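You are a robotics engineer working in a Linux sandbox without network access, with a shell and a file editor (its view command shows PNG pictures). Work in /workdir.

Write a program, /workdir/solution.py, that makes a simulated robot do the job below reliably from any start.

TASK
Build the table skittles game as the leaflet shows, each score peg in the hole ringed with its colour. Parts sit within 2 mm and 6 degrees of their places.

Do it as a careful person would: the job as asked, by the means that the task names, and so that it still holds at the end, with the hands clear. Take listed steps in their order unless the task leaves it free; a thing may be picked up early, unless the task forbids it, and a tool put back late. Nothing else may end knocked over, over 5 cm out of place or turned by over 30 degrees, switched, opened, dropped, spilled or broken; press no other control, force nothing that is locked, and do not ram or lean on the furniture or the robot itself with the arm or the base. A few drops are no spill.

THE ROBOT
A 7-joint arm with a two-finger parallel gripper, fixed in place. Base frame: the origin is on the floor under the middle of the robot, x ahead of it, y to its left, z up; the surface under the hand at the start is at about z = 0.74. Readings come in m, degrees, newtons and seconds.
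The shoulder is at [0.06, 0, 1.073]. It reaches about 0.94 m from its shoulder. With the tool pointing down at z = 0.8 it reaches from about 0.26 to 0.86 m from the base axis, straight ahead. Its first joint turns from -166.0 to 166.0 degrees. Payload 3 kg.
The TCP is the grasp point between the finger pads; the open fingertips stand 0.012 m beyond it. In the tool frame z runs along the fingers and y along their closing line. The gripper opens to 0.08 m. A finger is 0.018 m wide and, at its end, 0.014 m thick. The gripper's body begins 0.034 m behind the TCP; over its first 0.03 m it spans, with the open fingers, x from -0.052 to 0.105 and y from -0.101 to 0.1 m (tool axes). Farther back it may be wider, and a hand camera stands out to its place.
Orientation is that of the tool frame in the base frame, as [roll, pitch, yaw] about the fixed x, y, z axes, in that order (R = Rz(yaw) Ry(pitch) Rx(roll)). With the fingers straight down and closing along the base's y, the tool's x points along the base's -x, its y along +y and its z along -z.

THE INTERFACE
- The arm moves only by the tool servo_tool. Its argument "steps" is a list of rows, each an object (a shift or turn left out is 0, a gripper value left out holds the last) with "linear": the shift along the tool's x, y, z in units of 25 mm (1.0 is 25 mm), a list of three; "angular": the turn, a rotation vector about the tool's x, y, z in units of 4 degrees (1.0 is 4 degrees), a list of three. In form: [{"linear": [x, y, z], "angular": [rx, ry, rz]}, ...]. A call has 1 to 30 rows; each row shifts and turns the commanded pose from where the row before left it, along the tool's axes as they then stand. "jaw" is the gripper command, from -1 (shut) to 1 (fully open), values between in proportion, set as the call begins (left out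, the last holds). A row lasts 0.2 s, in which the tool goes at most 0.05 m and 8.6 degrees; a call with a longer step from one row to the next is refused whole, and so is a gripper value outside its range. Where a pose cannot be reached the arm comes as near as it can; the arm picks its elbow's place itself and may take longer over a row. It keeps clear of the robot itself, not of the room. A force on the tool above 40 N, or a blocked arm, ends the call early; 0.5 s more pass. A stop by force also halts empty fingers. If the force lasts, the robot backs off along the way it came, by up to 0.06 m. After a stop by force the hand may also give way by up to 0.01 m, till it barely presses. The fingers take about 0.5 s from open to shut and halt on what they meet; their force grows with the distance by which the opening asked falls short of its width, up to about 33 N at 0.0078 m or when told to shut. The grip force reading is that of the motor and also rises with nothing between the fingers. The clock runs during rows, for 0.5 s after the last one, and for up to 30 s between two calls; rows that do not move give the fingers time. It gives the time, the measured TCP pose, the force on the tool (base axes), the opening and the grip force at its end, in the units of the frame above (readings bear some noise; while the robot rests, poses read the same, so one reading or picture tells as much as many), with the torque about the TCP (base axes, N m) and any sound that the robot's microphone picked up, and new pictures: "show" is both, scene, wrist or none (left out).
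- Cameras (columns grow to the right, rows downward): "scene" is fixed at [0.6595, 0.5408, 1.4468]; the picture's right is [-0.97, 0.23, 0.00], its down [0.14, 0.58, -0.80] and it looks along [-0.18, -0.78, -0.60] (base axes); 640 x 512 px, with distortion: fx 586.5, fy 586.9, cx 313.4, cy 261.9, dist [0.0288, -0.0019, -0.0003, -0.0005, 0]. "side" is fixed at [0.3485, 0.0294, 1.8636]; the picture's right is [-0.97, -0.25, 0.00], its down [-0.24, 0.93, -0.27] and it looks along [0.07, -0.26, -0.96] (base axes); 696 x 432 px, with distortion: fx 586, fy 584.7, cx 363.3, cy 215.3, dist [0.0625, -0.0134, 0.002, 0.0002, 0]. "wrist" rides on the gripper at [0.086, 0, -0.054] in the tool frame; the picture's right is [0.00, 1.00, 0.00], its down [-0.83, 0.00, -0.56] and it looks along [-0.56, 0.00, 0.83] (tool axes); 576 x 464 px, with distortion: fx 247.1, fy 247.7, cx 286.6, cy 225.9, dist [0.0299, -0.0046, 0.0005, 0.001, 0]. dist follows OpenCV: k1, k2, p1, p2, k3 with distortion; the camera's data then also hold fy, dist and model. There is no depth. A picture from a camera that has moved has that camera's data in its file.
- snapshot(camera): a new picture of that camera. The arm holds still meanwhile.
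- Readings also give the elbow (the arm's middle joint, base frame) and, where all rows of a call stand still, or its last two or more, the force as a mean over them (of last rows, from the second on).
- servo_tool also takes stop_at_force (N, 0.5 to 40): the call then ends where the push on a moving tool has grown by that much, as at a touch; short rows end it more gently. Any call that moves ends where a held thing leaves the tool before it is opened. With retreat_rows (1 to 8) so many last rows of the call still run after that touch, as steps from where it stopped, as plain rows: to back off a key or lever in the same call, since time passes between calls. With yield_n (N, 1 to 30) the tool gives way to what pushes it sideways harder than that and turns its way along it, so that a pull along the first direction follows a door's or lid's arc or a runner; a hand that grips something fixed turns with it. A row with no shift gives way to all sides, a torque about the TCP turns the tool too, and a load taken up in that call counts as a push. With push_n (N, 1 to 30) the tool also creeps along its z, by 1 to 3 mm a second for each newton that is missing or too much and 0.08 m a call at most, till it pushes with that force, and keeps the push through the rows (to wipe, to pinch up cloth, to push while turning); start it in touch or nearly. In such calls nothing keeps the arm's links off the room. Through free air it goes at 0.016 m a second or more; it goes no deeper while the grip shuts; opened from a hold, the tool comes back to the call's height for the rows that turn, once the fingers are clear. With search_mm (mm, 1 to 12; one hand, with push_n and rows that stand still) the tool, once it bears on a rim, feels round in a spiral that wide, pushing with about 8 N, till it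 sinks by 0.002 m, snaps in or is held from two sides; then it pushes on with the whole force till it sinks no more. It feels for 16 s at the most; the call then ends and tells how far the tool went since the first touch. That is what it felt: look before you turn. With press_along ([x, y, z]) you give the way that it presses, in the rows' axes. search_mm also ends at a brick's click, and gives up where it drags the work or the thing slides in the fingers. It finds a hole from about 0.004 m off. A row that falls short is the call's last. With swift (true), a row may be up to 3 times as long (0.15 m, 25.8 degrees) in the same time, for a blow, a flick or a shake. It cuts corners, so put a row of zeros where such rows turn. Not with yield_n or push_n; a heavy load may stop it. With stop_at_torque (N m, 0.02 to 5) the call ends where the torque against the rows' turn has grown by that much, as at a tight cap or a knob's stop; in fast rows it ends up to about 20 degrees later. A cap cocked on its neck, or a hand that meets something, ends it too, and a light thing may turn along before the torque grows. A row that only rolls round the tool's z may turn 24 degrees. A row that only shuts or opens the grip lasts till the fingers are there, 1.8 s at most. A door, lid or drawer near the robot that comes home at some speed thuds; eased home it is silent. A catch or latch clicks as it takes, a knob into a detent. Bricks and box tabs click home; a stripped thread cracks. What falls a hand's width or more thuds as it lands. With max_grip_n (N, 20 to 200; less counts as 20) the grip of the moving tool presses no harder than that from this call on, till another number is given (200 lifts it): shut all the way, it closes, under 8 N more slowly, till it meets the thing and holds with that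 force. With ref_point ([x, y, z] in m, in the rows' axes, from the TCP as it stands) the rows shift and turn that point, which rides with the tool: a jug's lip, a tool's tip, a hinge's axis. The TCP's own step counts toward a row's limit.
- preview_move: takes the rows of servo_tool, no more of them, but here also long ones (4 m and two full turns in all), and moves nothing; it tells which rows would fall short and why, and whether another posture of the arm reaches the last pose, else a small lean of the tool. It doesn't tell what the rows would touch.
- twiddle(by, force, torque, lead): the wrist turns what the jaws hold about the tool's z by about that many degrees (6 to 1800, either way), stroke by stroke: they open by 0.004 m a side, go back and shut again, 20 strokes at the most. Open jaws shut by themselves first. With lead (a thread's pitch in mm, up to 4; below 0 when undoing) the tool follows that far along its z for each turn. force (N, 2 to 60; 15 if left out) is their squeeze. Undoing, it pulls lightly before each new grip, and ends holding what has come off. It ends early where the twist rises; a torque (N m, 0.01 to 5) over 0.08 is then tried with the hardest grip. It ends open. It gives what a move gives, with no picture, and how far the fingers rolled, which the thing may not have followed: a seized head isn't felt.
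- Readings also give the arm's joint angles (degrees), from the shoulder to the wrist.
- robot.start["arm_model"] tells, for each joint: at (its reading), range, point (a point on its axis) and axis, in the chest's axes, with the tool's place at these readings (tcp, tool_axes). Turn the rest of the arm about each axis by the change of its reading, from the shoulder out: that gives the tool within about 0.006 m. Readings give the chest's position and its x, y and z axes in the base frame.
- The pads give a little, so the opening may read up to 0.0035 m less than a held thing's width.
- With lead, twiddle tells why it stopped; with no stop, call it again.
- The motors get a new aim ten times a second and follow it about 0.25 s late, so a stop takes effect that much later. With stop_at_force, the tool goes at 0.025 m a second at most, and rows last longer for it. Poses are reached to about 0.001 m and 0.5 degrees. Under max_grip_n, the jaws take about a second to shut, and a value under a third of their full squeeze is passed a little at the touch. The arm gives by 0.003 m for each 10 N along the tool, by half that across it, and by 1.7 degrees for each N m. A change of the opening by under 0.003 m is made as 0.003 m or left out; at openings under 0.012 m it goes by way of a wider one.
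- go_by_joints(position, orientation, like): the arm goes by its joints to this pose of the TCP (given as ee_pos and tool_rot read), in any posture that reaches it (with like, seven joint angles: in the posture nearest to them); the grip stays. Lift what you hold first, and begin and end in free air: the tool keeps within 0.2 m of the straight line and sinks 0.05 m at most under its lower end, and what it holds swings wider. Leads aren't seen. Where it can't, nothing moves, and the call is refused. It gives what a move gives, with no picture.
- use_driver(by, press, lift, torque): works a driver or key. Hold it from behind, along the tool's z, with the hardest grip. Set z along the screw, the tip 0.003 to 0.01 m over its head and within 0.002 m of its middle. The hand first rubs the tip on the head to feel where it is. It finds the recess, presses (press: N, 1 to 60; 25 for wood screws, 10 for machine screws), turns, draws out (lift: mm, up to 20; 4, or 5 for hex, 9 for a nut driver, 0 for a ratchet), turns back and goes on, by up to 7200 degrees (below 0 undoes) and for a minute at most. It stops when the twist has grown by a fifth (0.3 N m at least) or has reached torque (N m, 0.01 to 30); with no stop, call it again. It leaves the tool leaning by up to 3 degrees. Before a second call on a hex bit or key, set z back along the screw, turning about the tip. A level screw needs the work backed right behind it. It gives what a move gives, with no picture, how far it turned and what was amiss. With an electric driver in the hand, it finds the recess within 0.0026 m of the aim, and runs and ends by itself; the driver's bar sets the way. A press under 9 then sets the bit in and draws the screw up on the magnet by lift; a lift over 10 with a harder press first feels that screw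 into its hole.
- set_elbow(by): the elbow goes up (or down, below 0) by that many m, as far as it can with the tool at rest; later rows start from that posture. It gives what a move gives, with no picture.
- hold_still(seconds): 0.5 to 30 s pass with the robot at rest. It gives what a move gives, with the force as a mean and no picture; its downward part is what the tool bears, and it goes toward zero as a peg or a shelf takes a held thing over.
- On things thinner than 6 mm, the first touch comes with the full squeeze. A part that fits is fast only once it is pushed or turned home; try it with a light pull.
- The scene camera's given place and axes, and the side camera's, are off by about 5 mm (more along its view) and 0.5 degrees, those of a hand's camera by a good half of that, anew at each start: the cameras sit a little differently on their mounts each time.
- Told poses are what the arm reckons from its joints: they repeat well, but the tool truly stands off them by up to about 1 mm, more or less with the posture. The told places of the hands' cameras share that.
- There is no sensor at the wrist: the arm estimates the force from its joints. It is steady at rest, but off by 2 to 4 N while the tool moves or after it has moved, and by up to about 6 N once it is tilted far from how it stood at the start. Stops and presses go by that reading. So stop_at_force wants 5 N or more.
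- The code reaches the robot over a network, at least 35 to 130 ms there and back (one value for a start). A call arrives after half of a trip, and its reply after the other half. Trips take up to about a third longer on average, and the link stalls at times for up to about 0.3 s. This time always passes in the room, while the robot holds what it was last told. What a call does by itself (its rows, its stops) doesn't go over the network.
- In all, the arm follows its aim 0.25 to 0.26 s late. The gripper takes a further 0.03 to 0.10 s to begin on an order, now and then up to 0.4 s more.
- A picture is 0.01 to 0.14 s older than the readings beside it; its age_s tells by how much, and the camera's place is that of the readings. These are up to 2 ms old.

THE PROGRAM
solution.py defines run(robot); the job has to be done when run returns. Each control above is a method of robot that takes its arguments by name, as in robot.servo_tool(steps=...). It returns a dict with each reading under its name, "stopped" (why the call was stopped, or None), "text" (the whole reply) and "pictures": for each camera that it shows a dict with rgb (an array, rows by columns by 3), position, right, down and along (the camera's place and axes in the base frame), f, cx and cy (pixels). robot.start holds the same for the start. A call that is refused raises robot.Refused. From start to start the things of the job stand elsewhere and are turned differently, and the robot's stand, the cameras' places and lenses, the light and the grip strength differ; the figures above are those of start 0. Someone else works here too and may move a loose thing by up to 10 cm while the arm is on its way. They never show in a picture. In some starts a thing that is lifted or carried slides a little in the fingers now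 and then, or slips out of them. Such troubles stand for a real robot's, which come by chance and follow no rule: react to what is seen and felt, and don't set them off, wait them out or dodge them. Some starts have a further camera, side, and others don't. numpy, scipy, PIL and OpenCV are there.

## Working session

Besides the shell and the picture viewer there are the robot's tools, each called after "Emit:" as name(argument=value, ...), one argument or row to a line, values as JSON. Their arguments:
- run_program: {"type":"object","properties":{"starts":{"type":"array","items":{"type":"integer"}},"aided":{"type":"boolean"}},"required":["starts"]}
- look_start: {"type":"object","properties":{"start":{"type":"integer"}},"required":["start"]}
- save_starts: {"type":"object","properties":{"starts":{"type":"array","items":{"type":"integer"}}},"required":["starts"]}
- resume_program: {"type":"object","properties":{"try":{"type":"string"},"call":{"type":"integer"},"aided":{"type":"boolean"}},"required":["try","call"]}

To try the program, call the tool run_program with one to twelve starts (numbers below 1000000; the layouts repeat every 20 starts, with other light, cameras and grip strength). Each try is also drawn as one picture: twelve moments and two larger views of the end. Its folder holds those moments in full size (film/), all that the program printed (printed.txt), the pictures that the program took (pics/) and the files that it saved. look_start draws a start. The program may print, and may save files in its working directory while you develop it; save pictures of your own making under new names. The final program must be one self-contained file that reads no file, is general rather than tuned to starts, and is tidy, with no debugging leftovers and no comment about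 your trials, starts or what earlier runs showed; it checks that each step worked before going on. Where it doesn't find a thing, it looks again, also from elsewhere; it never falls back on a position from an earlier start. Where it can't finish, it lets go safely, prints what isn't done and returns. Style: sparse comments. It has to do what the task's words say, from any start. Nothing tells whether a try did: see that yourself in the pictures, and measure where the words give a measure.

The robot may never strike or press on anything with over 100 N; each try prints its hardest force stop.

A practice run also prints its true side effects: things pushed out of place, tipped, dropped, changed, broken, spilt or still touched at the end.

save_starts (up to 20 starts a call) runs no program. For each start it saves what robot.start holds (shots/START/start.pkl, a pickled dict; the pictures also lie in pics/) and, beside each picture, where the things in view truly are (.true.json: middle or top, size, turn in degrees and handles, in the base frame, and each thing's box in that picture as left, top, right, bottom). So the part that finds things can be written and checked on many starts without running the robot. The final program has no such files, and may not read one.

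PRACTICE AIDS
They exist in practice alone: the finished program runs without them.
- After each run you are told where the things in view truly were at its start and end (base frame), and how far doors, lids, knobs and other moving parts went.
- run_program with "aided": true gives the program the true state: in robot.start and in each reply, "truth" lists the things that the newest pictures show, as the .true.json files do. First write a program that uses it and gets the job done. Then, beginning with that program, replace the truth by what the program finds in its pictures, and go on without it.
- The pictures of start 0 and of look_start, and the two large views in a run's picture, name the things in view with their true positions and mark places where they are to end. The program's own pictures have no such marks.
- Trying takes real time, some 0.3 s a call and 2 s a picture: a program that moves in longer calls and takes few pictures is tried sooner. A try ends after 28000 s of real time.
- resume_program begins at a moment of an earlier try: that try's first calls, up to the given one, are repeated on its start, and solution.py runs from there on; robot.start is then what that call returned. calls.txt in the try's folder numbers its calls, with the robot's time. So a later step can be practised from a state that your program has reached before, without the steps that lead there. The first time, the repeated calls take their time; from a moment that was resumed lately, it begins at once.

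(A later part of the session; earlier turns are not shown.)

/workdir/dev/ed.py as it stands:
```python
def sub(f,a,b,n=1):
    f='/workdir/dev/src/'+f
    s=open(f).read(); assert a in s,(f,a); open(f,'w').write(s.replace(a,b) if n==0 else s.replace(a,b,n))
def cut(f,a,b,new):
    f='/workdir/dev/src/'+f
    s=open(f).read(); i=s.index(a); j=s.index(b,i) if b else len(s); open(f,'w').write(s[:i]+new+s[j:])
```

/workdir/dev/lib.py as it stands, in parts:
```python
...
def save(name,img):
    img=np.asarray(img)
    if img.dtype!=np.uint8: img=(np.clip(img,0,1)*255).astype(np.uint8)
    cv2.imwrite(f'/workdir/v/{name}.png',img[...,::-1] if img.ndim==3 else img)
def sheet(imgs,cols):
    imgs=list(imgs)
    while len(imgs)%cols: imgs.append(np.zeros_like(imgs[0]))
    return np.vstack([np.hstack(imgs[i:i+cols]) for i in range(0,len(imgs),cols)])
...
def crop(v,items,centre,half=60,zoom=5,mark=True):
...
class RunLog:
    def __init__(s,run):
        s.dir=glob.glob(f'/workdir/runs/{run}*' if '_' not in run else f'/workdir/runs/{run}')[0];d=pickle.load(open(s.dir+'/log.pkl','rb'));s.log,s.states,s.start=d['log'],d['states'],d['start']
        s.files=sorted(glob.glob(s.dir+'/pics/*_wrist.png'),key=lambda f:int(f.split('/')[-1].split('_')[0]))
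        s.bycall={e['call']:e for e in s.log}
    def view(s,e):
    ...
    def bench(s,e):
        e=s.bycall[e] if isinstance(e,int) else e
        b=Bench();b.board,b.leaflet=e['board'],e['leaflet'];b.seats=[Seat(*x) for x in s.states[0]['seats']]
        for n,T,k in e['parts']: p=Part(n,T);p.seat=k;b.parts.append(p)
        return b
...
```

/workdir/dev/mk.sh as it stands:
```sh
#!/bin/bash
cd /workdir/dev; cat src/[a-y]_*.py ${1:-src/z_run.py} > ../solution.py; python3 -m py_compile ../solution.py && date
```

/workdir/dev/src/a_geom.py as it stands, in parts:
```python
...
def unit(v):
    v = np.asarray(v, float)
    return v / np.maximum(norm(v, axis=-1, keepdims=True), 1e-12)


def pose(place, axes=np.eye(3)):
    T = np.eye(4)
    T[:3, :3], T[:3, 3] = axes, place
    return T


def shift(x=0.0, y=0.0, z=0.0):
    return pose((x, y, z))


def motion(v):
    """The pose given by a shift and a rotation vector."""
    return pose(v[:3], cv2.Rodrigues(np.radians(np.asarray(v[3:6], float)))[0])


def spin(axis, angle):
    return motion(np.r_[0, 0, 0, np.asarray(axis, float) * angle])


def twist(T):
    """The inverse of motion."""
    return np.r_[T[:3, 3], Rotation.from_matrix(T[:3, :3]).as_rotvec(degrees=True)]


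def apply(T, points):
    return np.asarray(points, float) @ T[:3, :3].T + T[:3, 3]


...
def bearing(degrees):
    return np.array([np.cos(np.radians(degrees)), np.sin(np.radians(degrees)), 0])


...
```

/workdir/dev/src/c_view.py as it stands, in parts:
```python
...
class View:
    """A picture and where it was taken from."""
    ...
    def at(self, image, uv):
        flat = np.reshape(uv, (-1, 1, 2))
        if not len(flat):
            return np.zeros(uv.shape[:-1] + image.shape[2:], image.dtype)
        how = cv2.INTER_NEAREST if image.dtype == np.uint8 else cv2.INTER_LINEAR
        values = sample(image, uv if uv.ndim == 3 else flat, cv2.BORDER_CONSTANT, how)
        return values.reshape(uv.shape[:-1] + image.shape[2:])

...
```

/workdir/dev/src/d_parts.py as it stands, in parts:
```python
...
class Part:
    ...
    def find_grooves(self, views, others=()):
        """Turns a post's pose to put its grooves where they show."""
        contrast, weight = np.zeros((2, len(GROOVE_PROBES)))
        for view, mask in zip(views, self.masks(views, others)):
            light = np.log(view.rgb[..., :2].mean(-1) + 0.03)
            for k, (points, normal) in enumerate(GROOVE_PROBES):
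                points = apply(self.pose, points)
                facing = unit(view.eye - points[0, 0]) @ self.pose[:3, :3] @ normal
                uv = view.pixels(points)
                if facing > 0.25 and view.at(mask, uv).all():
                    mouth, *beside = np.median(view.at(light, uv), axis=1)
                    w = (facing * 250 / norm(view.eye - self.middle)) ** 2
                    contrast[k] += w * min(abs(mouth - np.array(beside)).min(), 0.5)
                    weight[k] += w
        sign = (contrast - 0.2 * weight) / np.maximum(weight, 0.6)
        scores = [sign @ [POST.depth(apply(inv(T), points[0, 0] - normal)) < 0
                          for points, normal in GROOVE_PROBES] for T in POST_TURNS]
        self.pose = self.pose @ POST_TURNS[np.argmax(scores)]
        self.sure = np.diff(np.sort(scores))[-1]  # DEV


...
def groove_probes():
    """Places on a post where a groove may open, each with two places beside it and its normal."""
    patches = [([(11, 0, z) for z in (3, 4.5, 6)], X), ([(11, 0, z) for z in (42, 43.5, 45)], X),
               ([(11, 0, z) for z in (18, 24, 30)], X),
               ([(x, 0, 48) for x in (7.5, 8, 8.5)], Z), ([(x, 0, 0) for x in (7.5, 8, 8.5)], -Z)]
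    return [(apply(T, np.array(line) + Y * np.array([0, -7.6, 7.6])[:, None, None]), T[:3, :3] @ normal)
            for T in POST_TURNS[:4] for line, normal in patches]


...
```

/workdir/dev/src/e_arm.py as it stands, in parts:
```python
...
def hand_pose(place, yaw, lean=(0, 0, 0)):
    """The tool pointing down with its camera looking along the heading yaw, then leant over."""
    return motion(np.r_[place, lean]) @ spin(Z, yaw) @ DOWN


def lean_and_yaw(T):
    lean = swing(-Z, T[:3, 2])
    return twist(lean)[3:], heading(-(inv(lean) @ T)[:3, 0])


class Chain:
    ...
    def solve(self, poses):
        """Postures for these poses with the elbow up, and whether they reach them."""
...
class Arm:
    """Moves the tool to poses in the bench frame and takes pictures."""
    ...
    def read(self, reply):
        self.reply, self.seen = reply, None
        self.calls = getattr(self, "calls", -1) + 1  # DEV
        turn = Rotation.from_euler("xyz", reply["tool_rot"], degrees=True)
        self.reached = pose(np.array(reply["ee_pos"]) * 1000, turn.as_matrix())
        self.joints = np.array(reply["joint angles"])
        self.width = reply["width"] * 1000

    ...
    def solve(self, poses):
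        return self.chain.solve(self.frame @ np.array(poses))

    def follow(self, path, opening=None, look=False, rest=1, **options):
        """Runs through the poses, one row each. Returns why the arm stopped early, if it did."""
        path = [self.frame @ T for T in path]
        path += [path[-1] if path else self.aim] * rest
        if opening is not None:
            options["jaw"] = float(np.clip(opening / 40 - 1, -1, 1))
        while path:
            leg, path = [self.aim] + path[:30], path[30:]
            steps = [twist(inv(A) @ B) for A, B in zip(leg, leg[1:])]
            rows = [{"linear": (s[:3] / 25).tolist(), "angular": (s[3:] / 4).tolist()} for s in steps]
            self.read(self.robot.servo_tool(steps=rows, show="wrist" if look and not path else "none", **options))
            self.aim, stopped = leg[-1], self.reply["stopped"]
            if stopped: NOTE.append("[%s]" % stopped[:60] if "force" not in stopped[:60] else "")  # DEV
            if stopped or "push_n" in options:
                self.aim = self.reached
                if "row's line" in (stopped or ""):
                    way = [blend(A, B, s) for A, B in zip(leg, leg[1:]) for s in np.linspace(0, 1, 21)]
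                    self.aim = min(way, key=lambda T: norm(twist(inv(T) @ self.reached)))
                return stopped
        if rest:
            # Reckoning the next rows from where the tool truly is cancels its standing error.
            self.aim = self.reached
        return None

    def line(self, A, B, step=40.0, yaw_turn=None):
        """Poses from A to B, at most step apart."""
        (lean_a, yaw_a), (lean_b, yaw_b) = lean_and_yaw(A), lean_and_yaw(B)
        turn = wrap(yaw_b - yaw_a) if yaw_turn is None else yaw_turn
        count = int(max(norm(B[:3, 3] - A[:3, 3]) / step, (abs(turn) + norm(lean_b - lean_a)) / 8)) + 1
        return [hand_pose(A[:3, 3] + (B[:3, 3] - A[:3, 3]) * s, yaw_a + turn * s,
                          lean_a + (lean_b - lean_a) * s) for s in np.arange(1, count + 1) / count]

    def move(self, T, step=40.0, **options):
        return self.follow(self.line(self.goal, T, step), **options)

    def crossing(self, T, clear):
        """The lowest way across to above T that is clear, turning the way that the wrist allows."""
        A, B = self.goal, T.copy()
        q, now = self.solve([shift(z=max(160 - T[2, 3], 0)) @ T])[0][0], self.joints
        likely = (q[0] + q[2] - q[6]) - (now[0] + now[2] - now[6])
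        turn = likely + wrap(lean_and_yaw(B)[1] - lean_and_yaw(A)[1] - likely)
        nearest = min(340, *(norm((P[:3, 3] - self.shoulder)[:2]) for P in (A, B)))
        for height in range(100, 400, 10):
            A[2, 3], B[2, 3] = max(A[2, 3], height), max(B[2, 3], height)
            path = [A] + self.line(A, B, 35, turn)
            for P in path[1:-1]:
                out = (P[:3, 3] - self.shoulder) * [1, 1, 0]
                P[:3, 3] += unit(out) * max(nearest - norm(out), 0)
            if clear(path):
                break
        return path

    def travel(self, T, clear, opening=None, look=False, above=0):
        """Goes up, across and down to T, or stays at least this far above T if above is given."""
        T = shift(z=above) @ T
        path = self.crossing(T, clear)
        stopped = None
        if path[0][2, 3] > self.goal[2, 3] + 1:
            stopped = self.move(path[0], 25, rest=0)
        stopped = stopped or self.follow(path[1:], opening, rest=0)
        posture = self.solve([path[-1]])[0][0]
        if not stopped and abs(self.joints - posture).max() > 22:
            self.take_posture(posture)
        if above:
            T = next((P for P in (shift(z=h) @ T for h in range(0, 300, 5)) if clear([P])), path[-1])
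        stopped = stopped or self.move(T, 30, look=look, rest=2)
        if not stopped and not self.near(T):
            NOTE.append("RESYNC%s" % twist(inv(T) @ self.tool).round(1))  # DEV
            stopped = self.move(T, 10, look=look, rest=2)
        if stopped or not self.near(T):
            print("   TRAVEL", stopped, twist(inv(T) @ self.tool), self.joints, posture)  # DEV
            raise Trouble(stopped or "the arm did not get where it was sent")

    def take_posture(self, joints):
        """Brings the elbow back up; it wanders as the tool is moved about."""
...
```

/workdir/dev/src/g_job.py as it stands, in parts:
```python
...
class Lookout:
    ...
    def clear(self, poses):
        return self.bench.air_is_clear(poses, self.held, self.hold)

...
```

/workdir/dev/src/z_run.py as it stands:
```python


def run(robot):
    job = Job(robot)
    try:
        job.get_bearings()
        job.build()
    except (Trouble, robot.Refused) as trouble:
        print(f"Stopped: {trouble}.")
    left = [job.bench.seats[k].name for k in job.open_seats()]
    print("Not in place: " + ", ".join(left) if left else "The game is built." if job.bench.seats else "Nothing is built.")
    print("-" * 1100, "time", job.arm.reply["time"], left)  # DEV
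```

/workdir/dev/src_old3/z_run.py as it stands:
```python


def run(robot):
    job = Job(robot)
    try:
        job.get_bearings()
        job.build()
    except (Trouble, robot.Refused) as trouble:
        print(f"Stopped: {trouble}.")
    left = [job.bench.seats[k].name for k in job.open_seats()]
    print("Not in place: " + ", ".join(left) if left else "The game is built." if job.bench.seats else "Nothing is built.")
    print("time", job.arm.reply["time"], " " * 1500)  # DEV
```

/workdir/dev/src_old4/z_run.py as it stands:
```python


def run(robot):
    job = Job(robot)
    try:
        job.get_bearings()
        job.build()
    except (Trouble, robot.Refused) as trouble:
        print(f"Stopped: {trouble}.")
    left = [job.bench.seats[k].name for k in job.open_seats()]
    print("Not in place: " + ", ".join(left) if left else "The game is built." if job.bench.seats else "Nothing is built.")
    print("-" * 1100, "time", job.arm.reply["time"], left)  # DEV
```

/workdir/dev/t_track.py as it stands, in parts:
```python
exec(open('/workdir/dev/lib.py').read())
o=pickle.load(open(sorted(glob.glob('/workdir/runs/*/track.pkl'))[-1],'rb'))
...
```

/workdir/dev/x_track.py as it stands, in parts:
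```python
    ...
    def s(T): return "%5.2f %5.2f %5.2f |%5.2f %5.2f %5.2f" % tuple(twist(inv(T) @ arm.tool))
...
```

View /workdir/v/a.png

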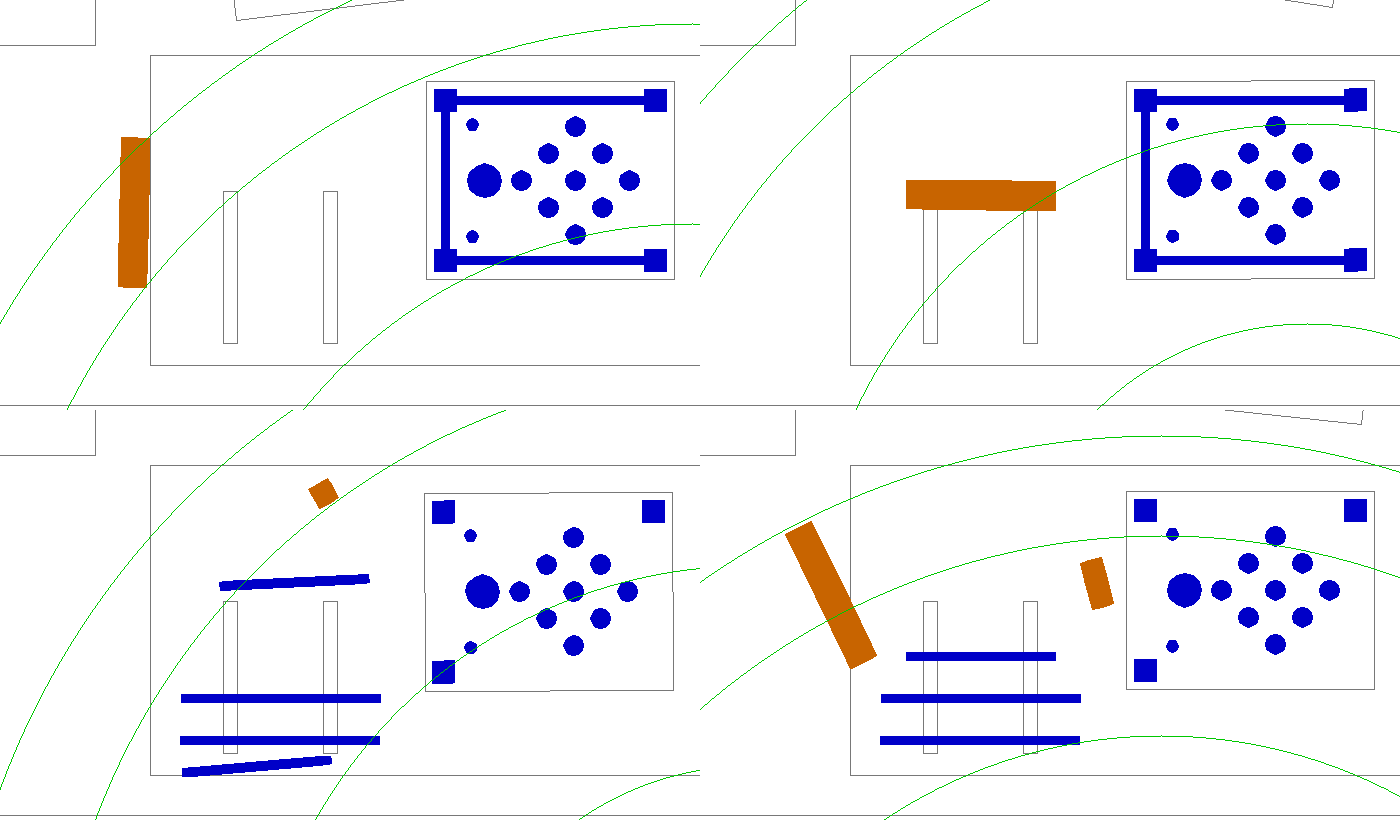

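```bash
cd /workdir; cat > dev/t_groove.py <<'E'
exec(open('/workdir/dev/lib.py').read())
import os
cases=[]
for d in sorted(glob.glob('/workdir/runs/01[67]_*')):
    if not os.path.exists(d+'/log.pkl'): continue
    R=RunLog(d.split('/')[-1]);L=R.log;i=0
    while i<len(L)-3:
        if all(e['who'][1]=='inspect' for e in L[i:i+3]):
            b=R.bench(L[i+3]);c=np.mean([apply(inv(e['frame'])@e['reached']@e['mount'],[0,0,190]) for e in L[i:i+3]],0)
            p=min(b.parts,key=lambda p:norm(p.middle-c))
            if p.name=='post' and 30<p.tilt<150 and norm(p.middle-c)<40: cases.append((d.split('/')[-1],[e['call'] for e in L[i:i+3]],L[i+3]['call'],b.parts.index(p)))
            i+=3
        else: i+=1
pickle.dump(cases,open('/workdir/dev/groove_cases.pkl','wb'));print(len(cases))
ims=[]
for r,calls,after,k in cases:
    if r[-2:] not in sys.argv[1:] or len(ims)>=30: continue
    R=RunLog(r);p=R.bench(after).parts[k]
    if r[-2:]=='36' and sum(1 for _ in ims)>0 and last=='36': continue
    last=r[-2:]
    for c in calls:
        im=crop(R.view(c),[],p.middle,45,2,False);im=((im/255.)**.6*255).astype(np.uint8);cv2.putText(im,r[-2:]+':'+str(c),(3,15),0,.5,(255,255,0));ims.append(im)
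save('a',sheet(ims,6))
E
python3 dev/t_groove.py 35 36 39
```

```text
31
```

View /workdir/v/a.png

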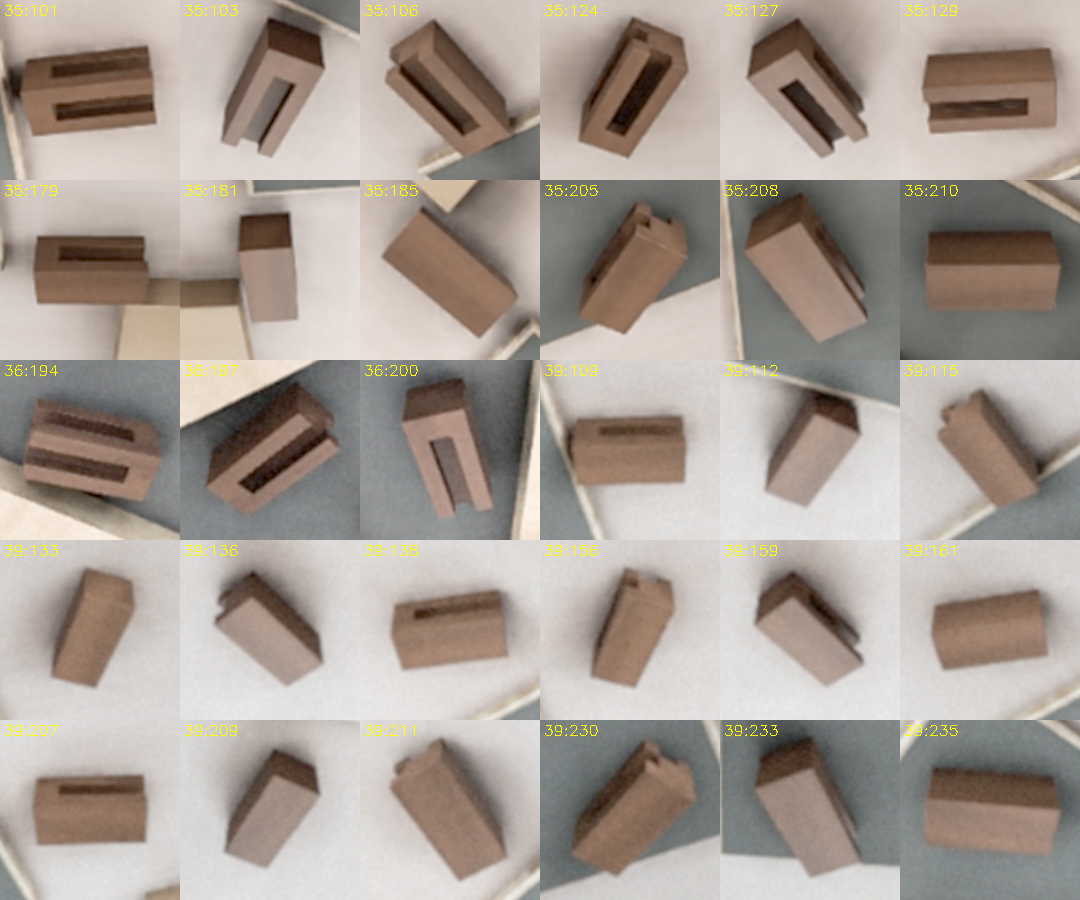

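```bash
cd /workdir; cat > dev/t_groove2.py <<'E'
exec(open('/workdir/dev/lib.py').read())
import os
f='/workdir/dev/groove_views.pkl'
if not os.path.exists(f):
    out=[]
    for d in sorted(glob.glob('/workdir/runs/01[67]_*')):
        R=RunLog(d.split('/')[-1]);L=R.log;i=0;n=0
        while i<len(L)-3:
            if all(e['who'][1]=='inspect' for e in L[i:i+3]):
                b=R.bench(L[i+3]);c=np.mean([apply(inv(e['frame'])@e['reached']@e['mount'],[0,0,190]) for e in L[i:i+3]],0)
                p=min(b.parts,key=lambda p:norm(p.middle-c))
                if p.name=='post' and norm(p.middle-c)<60 and (p.tilt>30 or n<3):
                    n+=p.tilt<30
                    vs=[R.view(e) for e in L[i:i+3]];out.append((d[-2:]+':%d'%L[i]['call'],[(v.picture,v.camera,v.tool,v.width,v.lighting) for v in vs],[(q.name,q.pose) for q in b.parts],b.parts.index(p)))
                i+=3
            else: i+=1
    pickle.dump(out,open(f,'wb'))
ly,st=[],[]
for name,vs,parts,k in pickle.load(open(f,'rb')):
    vs=[View(*v) for v in vs];parts=[Part(*p) for p in parts];p=parts[k];T=p.pose
    p.find_grooves(vs,parts);s=p.scores;j=np.argmax(s)
    (ly if 30<p.tilt<150 else st).append('%s %.2f/%.2f%s'%(name,s[j]-max(s[4:] if j<4 else s[:4]),np.diff(np.sort(s))[-1],'' if j==0 else ' CHANGED%d'%j))
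print(' | '.join(ly));print(sorted(float(x.split()[1].split('/')[1]) for x in st),[x for x in st if 'CH' in x])
E
python3 - <<'E'
exec(open('/workdir/dev/ed.py').read())
sub('d_parts.py','''        self.sure = np.diff(np.sort(scores))[-1]  # DEV
''','''        self.sure, self.scores = np.diff(np.sort(scores))[-1], scores  # DEV
''')
E
python3 dev/t_groove2.py
python3 - <<'E'
exec(open('/workdir/dev/ed.py').read())
sub('d_parts.py','''                    mouth, *beside = np.median(view.at(light, uv), axis=1)
                    w = (facing * 250 / norm(view.eye - self.middle)) ** 2
                    contrast[k] += w * min(abs(mouth - np.array(beside)).min(), 0.5)
''','''                    *mouth, left, right = view.at(light, uv).mean(1)
                    w = (facing * 250 / norm(view.eye - self.middle)) ** 2
                    contrast[k] += w * min(max(min(left, right) - min(mouth), max(mouth) - max(left, right)), 0.5)
''')
sub('d_parts.py','''np.array([0, -7.6, 7.6])[:, None, None]''','''np.array([0, -1.5, 1.5, -3, 3, -7.6, 7.6])[:, None, None]''')
sub('d_parts.py','''each with two places beside it and its normal''','''as lines across its mouth and beside it, with their normal''')
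sub('d_parts.py','''for z in (3, 4.5, 6)], X), ([(11, 0, z) for z in (42, 43.5, 45)], X)''','''for z in (3, 5, 7)], X), ([(11, 0, z) for z in (41, 43, 45)], X)''')
E
python3 dev/t_groove2.py
```

```text
24:120 0.56/0.49 | 24:142 0.65/0.53 | 29:207 0.97/0.34 | 29:231 0.63/0.39 | 30:136 0.11/0.11 | 30:161 0.54/0.54 | 32:130 0.60/0.39 | 32:155 0.65/0.33 | 34:141 0.34/0.24 | 34:168 0.20/0.20 | 35:101 0.62/0.18 | 35:124 0.97/0.37 | 35:179 0.22/0.19 | 35:205 0.37/0.23 CHANGED7 | 36:194 0.48/0.12 | 36:214 0.43/0.19 | 36:234 0.44/0.07 | 36:254 0.56/0.07 | 36:274 0.67/0.09 | 36:294 0.53/0.09 | 36:314 0.51/0.04 | 37:133 0.70/0.32 | 37:157 0.61/0.41 | 38:127 0.76/0.25 | 38:149 0.71/0.32 | 39:109 0.05/0.05 | 39:133 0.33/0.33 | 39:156 0.32/0.32 | 39:207 0.31/0.31 | 39:230 0.40/0.32 | 39:253 0.54/0.54
[0.32, 0.32, 0.34, 0.36, 0.39, 0.45, 0.57, 0.68, 0.7, 0.72, 0.72, 0.73, 0.73, 0.75, 0.75, 0.75, 0.76, 0.77, 0.8, 0.82, 0.82, 0.85, 0.85, 0.85, 0.86, 0.86, 0.87, 0.87, 0.87, 0.88, 0.88, 0.89, 0.9, 0.91, 0.91, 0.92, 0.92, 0.93, 0.93, 0.93, 0.95, 0.95, 0.95, 0.96, 0.96, 0.97, 0.97, 0.97, 0.98, 1.0, 1.01, 1.05, 1.06, 1.08, 1.08, 1.08, 1.08, 1.1, 1.16, 1.17] []
24:120 0.79/0.53 | 24:142 0.56/0.56 | 29:207 0.85/0.39 | 29:231 0.86/0.50 | 30:136 0.64/0.19 | 30:161 0.32/0.32 | 32:130 0.65/0.54 | 32:155 0.94/0.64 | 34:141 0.31/0.23 | 34:168 0.74/0.47 | 35:101 1.13/0.56 | 35:124 1.17/0.83 | 35:179 0.92/0.40 | 35:205 0.65/0.65 CHANGED7 | 36:194 0.92/0.70 | 36:214 0.78/0.60 | 36:234 0.86/0.72 | 36:254 0.83/0.73 | 36:274 0.86/0.66 | 36:294 0.67/0.67 | 36:314 0.77/0.75 | 37:133 1.41/0.87 | 37:157 1.15/0.60 | 38:127 0.79/0.52 | 38:149 0.71/0.71 | 39:109 0.19/0.19 CHANGED7 | 39:133 0.36/0.33 | 39:156 0.44/0.44 | 39:207 0.26/0.26 | 39:230 0.58/0.56 | 39:253 0.89/0.48
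[0.41, 0.42, 0.42, 0.43, 0.44, 0.48, 0.65, 0.75, 0.77, 0.78, 0.78, 0.78, 0.79, 0.81, 0.82, 0.82, 0.83, 0.83, 0.86, 0.87, 0.87, 0.87, 0.89, 0.89, 0.89, 0.9, 0.9, 0.9, 0.91, 0.92, 0.92, 0.93, 0.94, 0.94, 0.95, 0.95, 0.97, 0.97, 0.99, 0.99, 1.01, 1.02, 1.02, 1.04, 1.05, 1.05, 1.05, 1.05, 1.06, 1.06, 1.07, 1.09, 1.11, 1.11, 1.12, 1.16, 1.17, 1.18, 1.18, 1.19] []
```

```bash
cd /workdir; python3 - <<'E'
exec(open('/workdir/dev/ed.py').read())
cut('e_arm.py','    def crossing(self','    def travel(self','''    def trim(self, T, point):
        """Sets this point of the tool frame where T has it, and the yaw, more finely than the arm steps.

        The arm's aim moves by whole millimetres and half degrees. A lift made leaning and undone
        upright leaves a smaller shift; a roll and a pitch undone in the same order, a smaller turn.
        """
        def halves(degrees):
            return np.round(np.multiply(degrees, 2)) / 2

        miss = inv(self.tool) @ T
        turn = twist(miss)[3:]
        offset = apply(miss, point) - apply(motion(np.r_[0, 0, 0, halves(turn[:2]), turn[2]]), point)
        x, y, _ = offset - offset.round()
        lean = motion(np.r_[0, 0, 0, halves(np.degrees([y, -x, 0]) / 20)])
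        roll, pitch = spin(X, 7), spin(Y, halves((turn[2] - halves(turn[2])) / np.sin(np.radians(7))))
        steps = [motion(np.r_[offset.round(), halves(turn)]), lean, shift(z=-20), inv(lean),
                 *[roll, pitch, inv(roll), inv(pitch)] * bool(pitch[0, 2] and not self.round), shift(z=10), shift(z=10)]
        path = list(itertools.accumulate(steps, np.matmul, initial=self.goal))[1:]
        self.follow(path if not self.pad else [P for P in path for _ in (0, 1)])

    def crossing(self, T, clear):
        """The lowest clear way across to above T, turning and leaning in the order that suits the wrist."""
        def way(height, turn, upright):
            first, last = (shift(z=max(height - P[2, 3], 0)) @ P for P in (self.goal, T))
            A, B = (hand_pose(P[:3, 3], lean_and_yaw(P)[1]) if u else P for P, u in zip((first, last), upright))
            nearest = min(340, *(norm((P[:3, 3] - self.shoulder)[:2]) for P in (A, B)))
            across = self.line(A, B, 35, turn)
            for P in across:
                out = (P[:3, 3] - self.shoulder) * [1, 1, 0]
                P[:3, 3] += unit(out) * max(nearest - norm(out), 0)
            return [first] + self.line(first, A) * upright[0] + across + self.line(B, last) * upright[1]

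        def roughness(manner):
            q, reached = self.solve(way(160, *manner))
            return (abs(np.diff(q, axis=0, prepend=[self.joints])).max(1) ** 2).sum() + 300 * (~reached).sum()

        turn = (lean_and_yaw(T)[1] - lean_and_yaw(self.goal)[1]) % 360
        uprights = itertools.product(*(range(1 + (P[2, 2] > -0.95)) for P in (self.goal, T)))
        manner = min(itertools.product((turn, turn - 360), uprights), key=roughness)
        for height in range(100, 400, 10):
            path = way(height, *manner)
            if clear(path):
                break
        return path

''')
E
cat > dev/x_track.py <<'E'

def run(robot):
    arm = Arm(robot)
    arm.frame = shift(0, 0, 740); arm.round = False
    rng = np.random.default_rng(0); f = np.array([0, 0, 25.])
    def e(T):
        D = inv(arm.tool) @ T
        return np.r_[(apply(D, f) - f)[:2], twist(D)[5]]
    res = {0: [], 1: []}
    for r, az, yaw in ((450, -80, 0), (600, -60, 70), (380, -95, -60), (700, -70, 20)):
        T0 = hand_pose(bearing(az) * r + X * 60 + Z * 200, az + yaw)
        for k in range(6):
            arm.pad = k % 2
            T = T0 @ motion(rng.uniform(-1, 1, 6) * [9, 9, 0, 0, 0, 9])
            arm.move(shift(z=13) @ T, 30); arm.move(T, 5); row = [e(T)]
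            for _ in range(2):
                arm.trim(T, f); row.append(e(T))
            arm.follow(arm.line(arm.tool, shift(z=-7) @ arm.tool, 2), stop_at_force=8); row.append(e(T))
            res[k % 2].append(row)
    for k in res:
        print(k, "rms\n", np.sqrt((np.array(res[k]) ** 2).mean(0)), "\nmax\n", abs(np.array(res[k])).max(0))
E
dev/mk.sh x_track.py
```

```text
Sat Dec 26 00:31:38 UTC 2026
```

Emit:
run_program(
  starts=[0],
)

```text
start 0: the program ran to its end; ended at 282 s after 120 calls; force stops 0; side effects: none; picture: runs/021_start0/film.png
truly, at the start (base frame, m): skittle table middle [0.414, -0.272, 0.758], turned -135.0 degrees; corner post middle [0.79, -0.016, 0.764], turned 18.0 degrees; corner post middle [0.672, 0.014, 0.773], turned 140.0 degrees; corner post middle [0.624, -0.162, 0.773], turned 133.0 degrees; corner post middle [0.617, -0.235, 0.773], turned 82.0 degrees; long rail middle [0.499, 0.025, 0.766], turned -135.0 degrees; short rail middle [0.686, -0.044, 0.763], turned 46.0 degrees; long rail middle [0.528, -0.005, 0.766], turned -135.0 degrees; short rail middle [0.588, -0.064, 0.766], turned -135.0 degrees; small skittle middle [0.156, -0.322, 0.78], turned -163.0 degrees; small skittle middle [0.257, -0.404, 0.78], turned 66.0 degrees; small skittle middle [0.12, -0.591, 0.771], turned 107.0 degrees; small skittle middle [0.011, -0.493, 0.771], turned 180.0 degrees; king skittle middle [0.207, -0.311, 0.786], turned 67.0 degrees; small skittle middle [0.175, -0.633, 0.771], turned -109.0 degrees; small skittle middle [0.187, -0.38, 0.78], turned 30.0 degrees
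truly, at the end (base frame, m): skittle table middle [0.414, -0.272, 0.758], turned -135.0 degrees; corner post middle [0.79, -0.016, 0.764], turned 18.0 degrees; corner post middle [0.672, 0.014, 0.773], turned 140.0 degrees; corner post middle [0.624, -0.162, 0.773], turned 133.0 degrees; corner post middle [0.617, -0.235, 0.773], turned 82.0 degrees; long rail middle [0.499, 0.025, 0.766], turned -135.0 degrees; short rail middle [0.686, -0.044, 0.763], turned 46.0 degrees; long rail middle [0.528, -0.005, 0.766], turned -135.0 degrees; short rail middle [0.588, -0.064, 0.766], turned -135.0 degrees; small skittle middle [0.156, -0.322, 0.78], turned -163.0 degrees; small skittle middle [0.257, -0.404, 0.78], turned 66.0 degrees; small skittle middle [0.12, -0.591, 0.771], turned 107.0 degrees; small skittle middle [0.011, -0.493, 0.771], turned 180.0 degrees; king skittle middle [0.207, -0.311, 0.786], turned 67.0 degrees; small skittle middle [0.175, -0.633, 0.771], turned -109.0 degrees; small skittle middle [0.187, -0.38, 0.78], turned 30.0 degrees
0 rms
 [[0.44 0.44 0.14]
 [0.44 0.3  0.19]
 [0.44 0.26 0.18]
 [0.38 0.32 0.18]] 
max
 [[1.12 0.87 0.25]
 [0.96 0.61 0.5 ]
 [0.68 0.5  0.4 ]
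 [0.73 0.61 0.4 ]]
1 rms
 [[0.17 0.31 0.13]
 [0.27 0.44 0.22]
 [0.21 0.53 0.2 ]
 [0.16 0.43 0.2 ]] 
max
 [[0.38 0.8  0.22]
 [0.83 1.07 0.46]
 [0.4  1.07 0.45]
 [0.31 0.8  0.45]]
```

```bash
cd /workdir; cat > dev/x_track.py <<'E'

def run(robot):
    arm = Arm(robot)
    arm.frame = shift(0, 0, 740)
    T0 = hand_pose(bearing(-60) * 520 + X * 60 + Z * 200, -33)
    def do(steps):
        arm.follow([P for P in list(itertools.accumulate(steps, np.matmul, initial=arm.goal))[1:] for _ in (0, 1)])
    def series(name, steps, n=8):
        arm.move(T0, 30); S = arm.tool; o = []
        for _ in range(n):
            do(steps); o.append(twist(inv(S) @ arm.tool))
        print(name); print(np.array(o).T.round(2))
    b = spin(Y, -1); a = spin(X, 7); c = spin(Y, 1)
    series("lift x", [b, shift(z=-20), inv(b), shift(z=20)])
    series("yaw", [a, c, inv(a), inv(c)])
    series("plain", [shift(z=-20), shift(z=20)], 4)
    series("x.3", [shift(x=0.3)])
E
dev/mk.sh x_track.py
```

```text
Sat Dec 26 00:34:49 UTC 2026
```

Emit:
run_program(
  starts=[0],
)

```text
start 0: the program ran to its end; ended at 61 s after 32 calls; force stops 0; side effects: none; picture: runs/022_start0/film.png
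truly, at the start (base frame, m): skittle table middle [0.414, -0.272, 0.758], turned -135.0 degrees; corner post middle [0.79, -0.016, 0.764], turned 18.0 degrees; corner post middle [0.672, 0.014, 0.773], turned 140.0 degrees; corner post middle [0.624, -0.162, 0.773], turned 133.0 degrees; corner post middle [0.617, -0.235, 0.773], turned 82.0 degrees; long rail middle [0.499, 0.025, 0.766], turned -135.0 degrees; short rail middle [0.686, -0.044, 0.763], turned 46.0 degrees; long rail middle [0.528, -0.005, 0.766], turned -135.0 degrees; short rail middle [0.588, -0.064, 0.766], turned -135.0 degrees; small skittle middle [0.156, -0.322, 0.78], turned -163.0 degrees; small skittle middle [0.257, -0.404, 0.78], turned 66.0 degrees; small skittle middle [0.12, -0.591, 0.771], turned 107.0 degrees; small skittle middle [0.011, -0.493, 0.771], turned 180.0 degrees; king skittle middle [0.207, -0.311, 0.786], turned 67.0 degrees; small skittle middle [0.175, -0.633, 0.771], turned -109.0 degrees; small skittle middle [0.187, -0.38, 0.78], turned 30.0 degrees
truly, at the end (base frame, m): skittle table middle [0.414, -0.272, 0.758], turned -135.0 degrees; corner post middle [0.79, -0.016, 0.764], turned 18.0 degrees; corner post middle [0.672, 0.014, 0.773], turned 140.0 degrees; corner post middle [0.624, -0.162, 0.773], turned 133.0 degrees; corner post middle [0.617, -0.235, 0.773], turned 82.0 degrees; long rail middle [0.499, 0.025, 0.766], turned -135.0 degrees; short rail middle [0.686, -0.044, 0.763], turned 46.0 degrees; long rail middle [0.528, -0.005, 0.766], turned -135.0 degrees; short rail middle [0.588, -0.064, 0.766], turned -135.0 degrees; small skittle middle [0.156, -0.322, 0.78], turned -163.0 degrees; small skittle middle [0.257, -0.404, 0.78],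 turned 66.0 degrees; small skittle middle [0.12, -0.591, 0.771], turned 107.0 degrees; small skittle middle [0.011, -0.493, 0.771], turned 180.0 degrees; king skittle middle [0.207, -0.311, 0.786], turned 67.0 degrees; small skittle middle [0.175, -0.633, 0.771], turned -109.0 degrees; small skittle middle [0.187, -0.38, 0.78], turned 30.0 degrees
lift x
[[ 0.11  0.47  1.3   0.98  1.31  1.34  2.17  2.3 ]
 [ 0.17 -0.19 -0.01 -0.52 -0.37 -0.51 -0.34 -0.31]
 [ 0.   -0.3   0.1   0.3  -0.2  -0.2  -0.3  -0.21]
 [ 0.2   0.3   0.3   0.4   0.4   0.4   0.4   0.4 ]
 [ 0.1   0.    0.1   0.1   0.    0.1   0.1   0.1 ]
 [-0.1  -0.1  -0.1  -0.1  -0.1  -0.1  -0.1  -0.1 ]]
yaw
[[-0.03 -0.01 -0.39 -0.34 -0.09 -0.08 -0.33 -0.17]
 [ 0.14  0.36  0.13  0.22  0.41 -0.31 -0.14  0.11]
 [ 0.    0.5  -0.1   0.3   0.5   0.5   0.1   0.4 ]
 [ 0.    0.2  -0.2   0.3   0.1   0.2   0.2   0.4 ]
 [-0.4   0.1  -0.1  -0.4  -0.2  -0.2  -0.3  -0.2 ]
 [ 0.3   0.1   0.6   0.4   0.7   0.6   1.    0.9 ]]
plain
[[-0.17 -0.2   0.19 -0.28]
 [ 0.11 -0.12  0.47 -0.06]
 [ 0.4   0.7   0.6   0.5 ]
 [ 0.    0.    0.    0.  ]
 [ 0.    0.    0.    0.  ]
 [-0.   -0.   -0.   -0.  ]]
x.3
[[ 0.    1.12  1.12  1.12  1.89  1.89  1.89  3.  ]
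 [ 0.   -0.48 -0.48 -0.48 -0.03 -0.03 -0.03 -0.51]
 [ 0.   -0.1   0.    0.    0.4   0.4   0.4   0.  ]
 [-0.   -0.   -0.   -0.   -0.   -0.   -0.   -0.  ]
 [ 0.    0.    0.    0.    0.    0.    0.    0.  ]
 [-0.   -0.   -0.   -0.   -0.   -0.   -0.   -0.  ]]
```

```bash
cd /workdir; cat > dev/x_track.py <<'E'

def run(robot):
    arm = Arm(robot)
    arm.frame = shift(0, 0, 740)
    cmd = [arm.reached]
    def go(path, **o):
        leg = [cmd[0]] + [arm.frame @ T for T in path]
        steps = [twist(inv(A) @ B) for A, B in zip(leg, leg[1:])]
        rows = [{"linear": (s[:3] / 25).tolist(), "angular": (s[3:] / 4).tolist()} for s in steps]
        arm.read(robot.servo_tool(steps=rows, **o)); cmd[0] = leg[-1]
    out = []; rng = np.random.default_rng(0)
    for n, (r, az, yaw) in enumerate(((520, -60, 27), (520, -60, 60), (600, -20, 20))):
        T = hand_pose((bearing(az) * r + X * 60 + Z * 200).round(), az + yaw)
        go(arm.line(inv(arm.frame) @ cmd[0], T, 30) + [T] * 2)
        for k in range(90):
            C = pose(rng.uniform(-1.3, 1.3, 3) * [1, 1, k >= 60]) @ T
            go([C])
            out.append((n, k, T, C, arm.tool, arm.reply["tool_rot"], arm.joints))
    pickle.dump(out, open("track.pkl", "wb"))
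E
dev/mk.sh x_track.py
```

```text
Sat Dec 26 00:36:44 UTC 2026
```

Emit:
run_program(
  starts=[0],
)

```text
start 0: the program ran to its end; ended at 233 s after 273 calls; force stops 0; side effects: none; picture: runs/023_start0/film.png
truly, at the start (base frame, m): skittle table middle [0.414, -0.272, 0.758], turned -135.0 degrees; corner post middle [0.79, -0.016, 0.764], turned 18.0 degrees; corner post middle [0.672, 0.014, 0.773], turned 140.0 degrees; corner post middle [0.624, -0.162, 0.773], turned 133.0 degrees; corner post middle [0.617, -0.235, 0.773], turned 82.0 degrees; long rail middle [0.499, 0.025, 0.766], turned -135.0 degrees; short rail middle [0.686, -0.044, 0.763], turned 46.0 degrees; long rail middle [0.528, -0.005, 0.766], turned -135.0 degrees; short rail middle [0.588, -0.064, 0.766], turned -135.0 degrees; small skittle middle [0.156, -0.322, 0.78], turned -163.0 degrees; small skittle middle [0.257, -0.404, 0.78], turned 66.0 degrees; small skittle middle [0.12, -0.591, 0.771], turned 107.0 degrees; small skittle middle [0.011, -0.493, 0.771], turned 180.0 degrees; king skittle middle [0.207, -0.311, 0.786], turned 67.0 degrees; small skittle middle [0.175, -0.633, 0.771], turned -109.0 degrees; small skittle middle [0.187, -0.38, 0.78], turned 30.0 degrees
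truly, at the end (base frame, m): skittle table middle [0.414, -0.272, 0.758], turned -135.0 degrees; corner post middle [0.79, -0.016, 0.764], turned 18.0 degrees; corner post middle [0.672, 0.014, 0.773], turned 140.0 degrees; corner post middle [0.624, -0.162, 0.773], turned 133.0 degrees; corner post middle [0.617, -0.235, 0.773], turned 82.0 degrees; long rail middle [0.499, 0.025, 0.766], turned -135.0 degrees; short rail middle [0.686, -0.044, 0.763], turned 46.0 degrees; long rail middle [0.528, -0.005, 0.766], turned -135.0 degrees; short rail middle [0.588, -0.064, 0.766], turned -135.0 degrees; small skittle middle [0.156, -0.322, 0.78], turned -163.0 degrees; small skittle middle [0.257, -0.404, 0.78], turned 66.0 degrees; small skittle middle [0.12, -0.591, 0.771], turned 107.0 degrees; small skittle middle [0.011, -0.493, 0.771], turned 180.0 degrees; king skittle middle [0.207, -0.311, 0.786], turned 67.0 degrees; small skittle middle [0.175, -0.633, 0.771], turned -109.0 degrees; small skittle middle [0.187, -0.38, 0.78], turned 30.0 degrees
```

```bash
cd /workdir; cat > dev/t_track.py <<'E'
exec(open('/workdir/dev/lib.py').read())
o=pickle.load(open(sorted(glob.glob('/workdir/runs/*/track.pkl'))[-1],'rb'))
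ims=[]
for mode in (0,1):
  for n in range(3):
    r=[e for e in o if e[0]==n];im=np.full((400,400,3),255,np.uint8)
    P=lambda p:(int(200+p[0]*90),int(200-p[1]*90))
    for g in (-2,-1,0,1,2): cv2.line(im,P((g,-3)),P((g,3)),(210,210,210));cv2.line(im,P((-3,g)),P((3,g)),(210,210,210))
    cv2.line(im,P((0,0)),P(r[0][2][:2,0]*2),(0,200,0))
    for e in r:
        c,p=e[3][:3,3]-e[2][:3,3],e[4][:3,3]-e[2][:3,3];col=(255,0,0) if e[1]<60 else (0,0,255)
        j=np.random.uniform(-.03,.03,3)
        if mode==0: cv2.line(im,P(c),P(p),(200,200,160),1,cv2.LINE_AA);cv2.circle(im,P(p+j),3,col,-1)
        else: cv2.circle(im,P(p-c),3,col,-1)
    ims.append(im)
save('a',sheet(ims,3))
E
python3 dev/t_track.py
```

```text
(no output)
```

View /workdir/v/a.png

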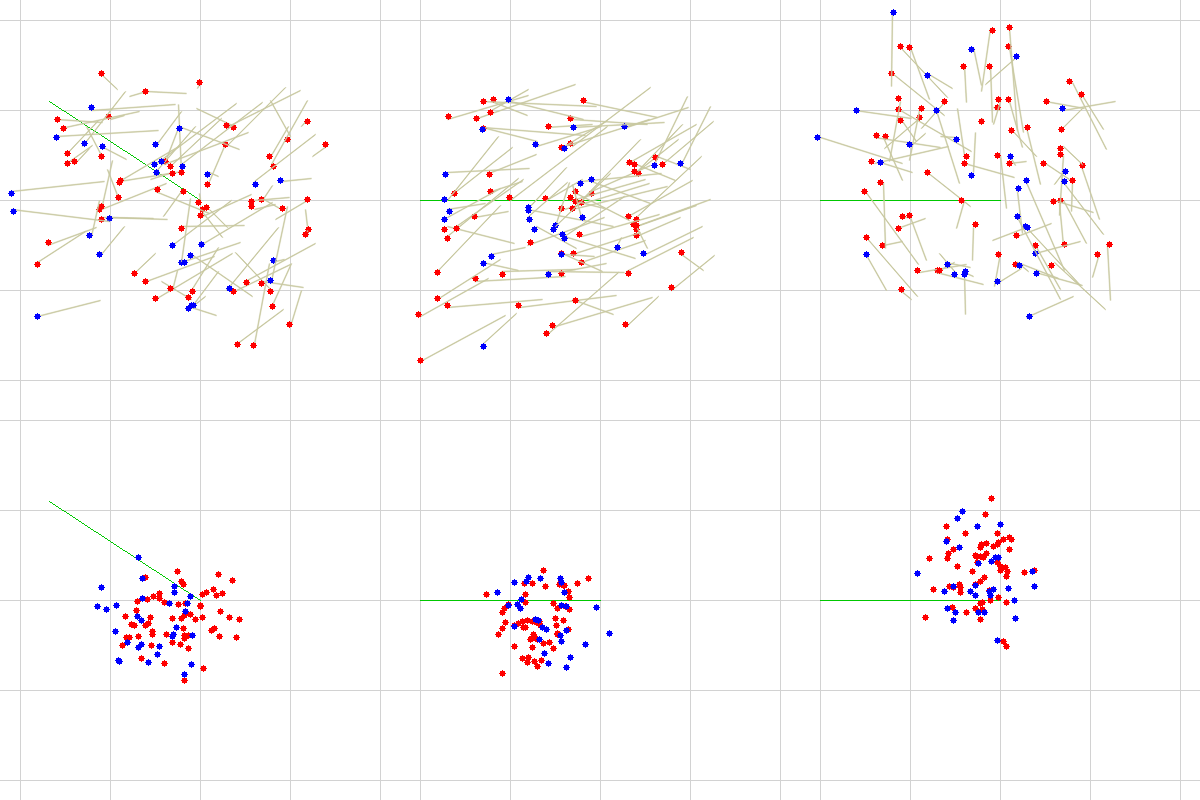

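```bash
cd /workdir; python3 - <<'E'
exec(open('/workdir/dev/ed.py').read())
cut('e_arm.py','    def trim(self','    def crossing(self','')
sub('e_arm.py','''        if rest:
            # Reckoning the next rows from where the tool truly is cancels its standing error.
            self.aim = self.reached
''','')
E
cat > dev/x_track.py <<'E'

def run(robot):
    arm = Arm(robot)
    arm.frame = shift(0, 0, 740)
    f = np.array([0, 0, 25.])
    def e(T):
        D = inv(arm.tool) @ T
        return np.r_[(apply(D, f) - f)[:2], twist(D)[5]]
    res = {}
    for r, az, yaw in ((450, -80, 0), (600, -60, 70), (380, -95, -60), (700, -70, 20)):
        T = hand_pose(bearing(az) * r + X * 60 + Z * 200, az + yaw)
        arm.move(shift(z=13) @ T, 30); arm.take_posture(arm.solve([T])[0][0]); arm.move(T, 5)
        for k in range(18):
            arm.follow([shift(z=4) @ T @ spin(Z, 1.3 * (-1) ** (k // 3)), T]); a = e(T)
            step = (2, 1, 0.4)[k % 3]
            arm.follow([shift(z=-z) @ T for z in np.arange(step, 2.01, step)], stop_at_force=8); b = e(T)
            res.setdefault(step, []).append(np.r_[a, b - a])
            res.setdefault(r, []).append(a)
    for k in res:
        A = np.array(res[k]); print(k, "mean", A.mean(0), "sd", A.std(0))
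    print(np.array(res[600]).T)
E
dev/mk.sh x_track.py
```

```text
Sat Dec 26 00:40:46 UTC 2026
```

Emit:
run_program(
  starts=[0],
)

```text
start 0: the program ran to its end; ended at 211 s after 156 calls; force stops 0; side effects: none; picture: runs/024_start0/film.png
truly, at the start (base frame, m): skittle table middle [0.414, -0.272, 0.758], turned -135.0 degrees; corner post middle [0.79, -0.016, 0.764], turned 18.0 degrees; corner post middle [0.672, 0.014, 0.773], turned 140.0 degrees; corner post middle [0.624, -0.162, 0.773], turned 133.0 degrees; corner post middle [0.617, -0.235, 0.773], turned 82.0 degrees; long rail middle [0.499, 0.025, 0.766], turned -135.0 degrees; short rail middle [0.686, -0.044, 0.763], turned 46.0 degrees; long rail middle [0.528, -0.005, 0.766], turned -135.0 degrees; short rail middle [0.588, -0.064, 0.766], turned -135.0 degrees; small skittle middle [0.156, -0.322, 0.78], turned -163.0 degrees; small skittle middle [0.257, -0.404, 0.78], turned 66.0 degrees; small skittle middle [0.12, -0.591, 0.771], turned 107.0 degrees; small skittle middle [0.011, -0.493, 0.771], turned 180.0 degrees; king skittle middle [0.207, -0.311, 0.786], turned 67.0 degrees; small skittle middle [0.175, -0.633, 0.771], turned -109.0 degrees; small skittle middle [0.187, -0.38, 0.78], turned 30.0 degrees
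truly, at the end (base frame, m): skittle table middle [0.414, -0.272, 0.758], turned -135.0 degrees; corner post middle [0.79, -0.016, 0.764], turned 18.0 degrees; corner post middle [0.672, 0.014, 0.773], turned 140.0 degrees; corner post middle [0.624, -0.162, 0.773], turned 133.0 degrees; corner post middle [0.617, -0.235, 0.773], turned 82.0 degrees; long rail middle [0.499, 0.025, 0.766], turned -135.0 degrees; short rail middle [0.686, -0.044, 0.763], turned 46.0 degrees; long rail middle [0.528, -0.005, 0.766], turned -135.0 degrees; short rail middle [0.588, -0.064, 0.766], turned -135.0 degrees; small skittle middle [0.156, -0.322, 0.78], turned -163.0 degrees; small skittle middle [0.257, -0.404, 0.78], turned 66.0 degrees; small skittle middle [0.12, -0.591, 0.771], turned 107.0 degrees; small skittle middle [0.011, -0.493, 0.771], turned 180.0 degrees; king skittle middle [0.207, -0.311, 0.786], turned 67.0 degrees; small skittle middle [0.175, -0.633, 0.771], turned -109.0 degrees; small skittle middle [0.187, -0.38, 0.78], turned 30.0 degrees
2 mean [ 0.03 -0.08 -0.07 -0.    0.05  0.01] sd [0.22 0.18 0.12 0.14 0.14 0.03]
450 mean [ 0.19 -0.06 -0.02] sd [0.22 0.21 0.16]
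1 mean [-0.03  0.04  0.03  0.06 -0.04  0.  ] sd [0.26 0.28 0.12 0.19 0.17 0.04]
0.4 mean [ 0.06 -0.04  0.02 -0.03  0.01  0.  ] sd [0.24 0.2  0.13 0.16 0.16 0.  ]
600 mean [-0.12 -0.04 -0.04] sd [0.18 0.14 0.12]
380 mean [-0.07  0.14  0.02] sd [0.24 0.24 0.14]
700 mean [ 0.08 -0.16  0.03] sd [0.2  0.21 0.08]
[[-0.04 -0.27 -0.35 -0.44 -0.44  0.07 -0.16 -0.08 -0.06  0.02 -0.06 -0.08 -0.14  0.28  0.1  -0.19 -0.11 -0.18]
 [-0.1   0.06 -0.01 -0.13 -0.13 -0.14  0.07 -0.13 -0.23 -0.07 -0.14 -0.04 -0.25 -0.04 -0.01  0.18  0.29  0.12]
 [-0.2  -0.2  -0.2  -0.1  -0.1  -0.1  -0.1   0.1   0.1  -0.   -0.    0.1  -0.2  -0.2   0.1   0.1  -0.    0.1 ]]
```

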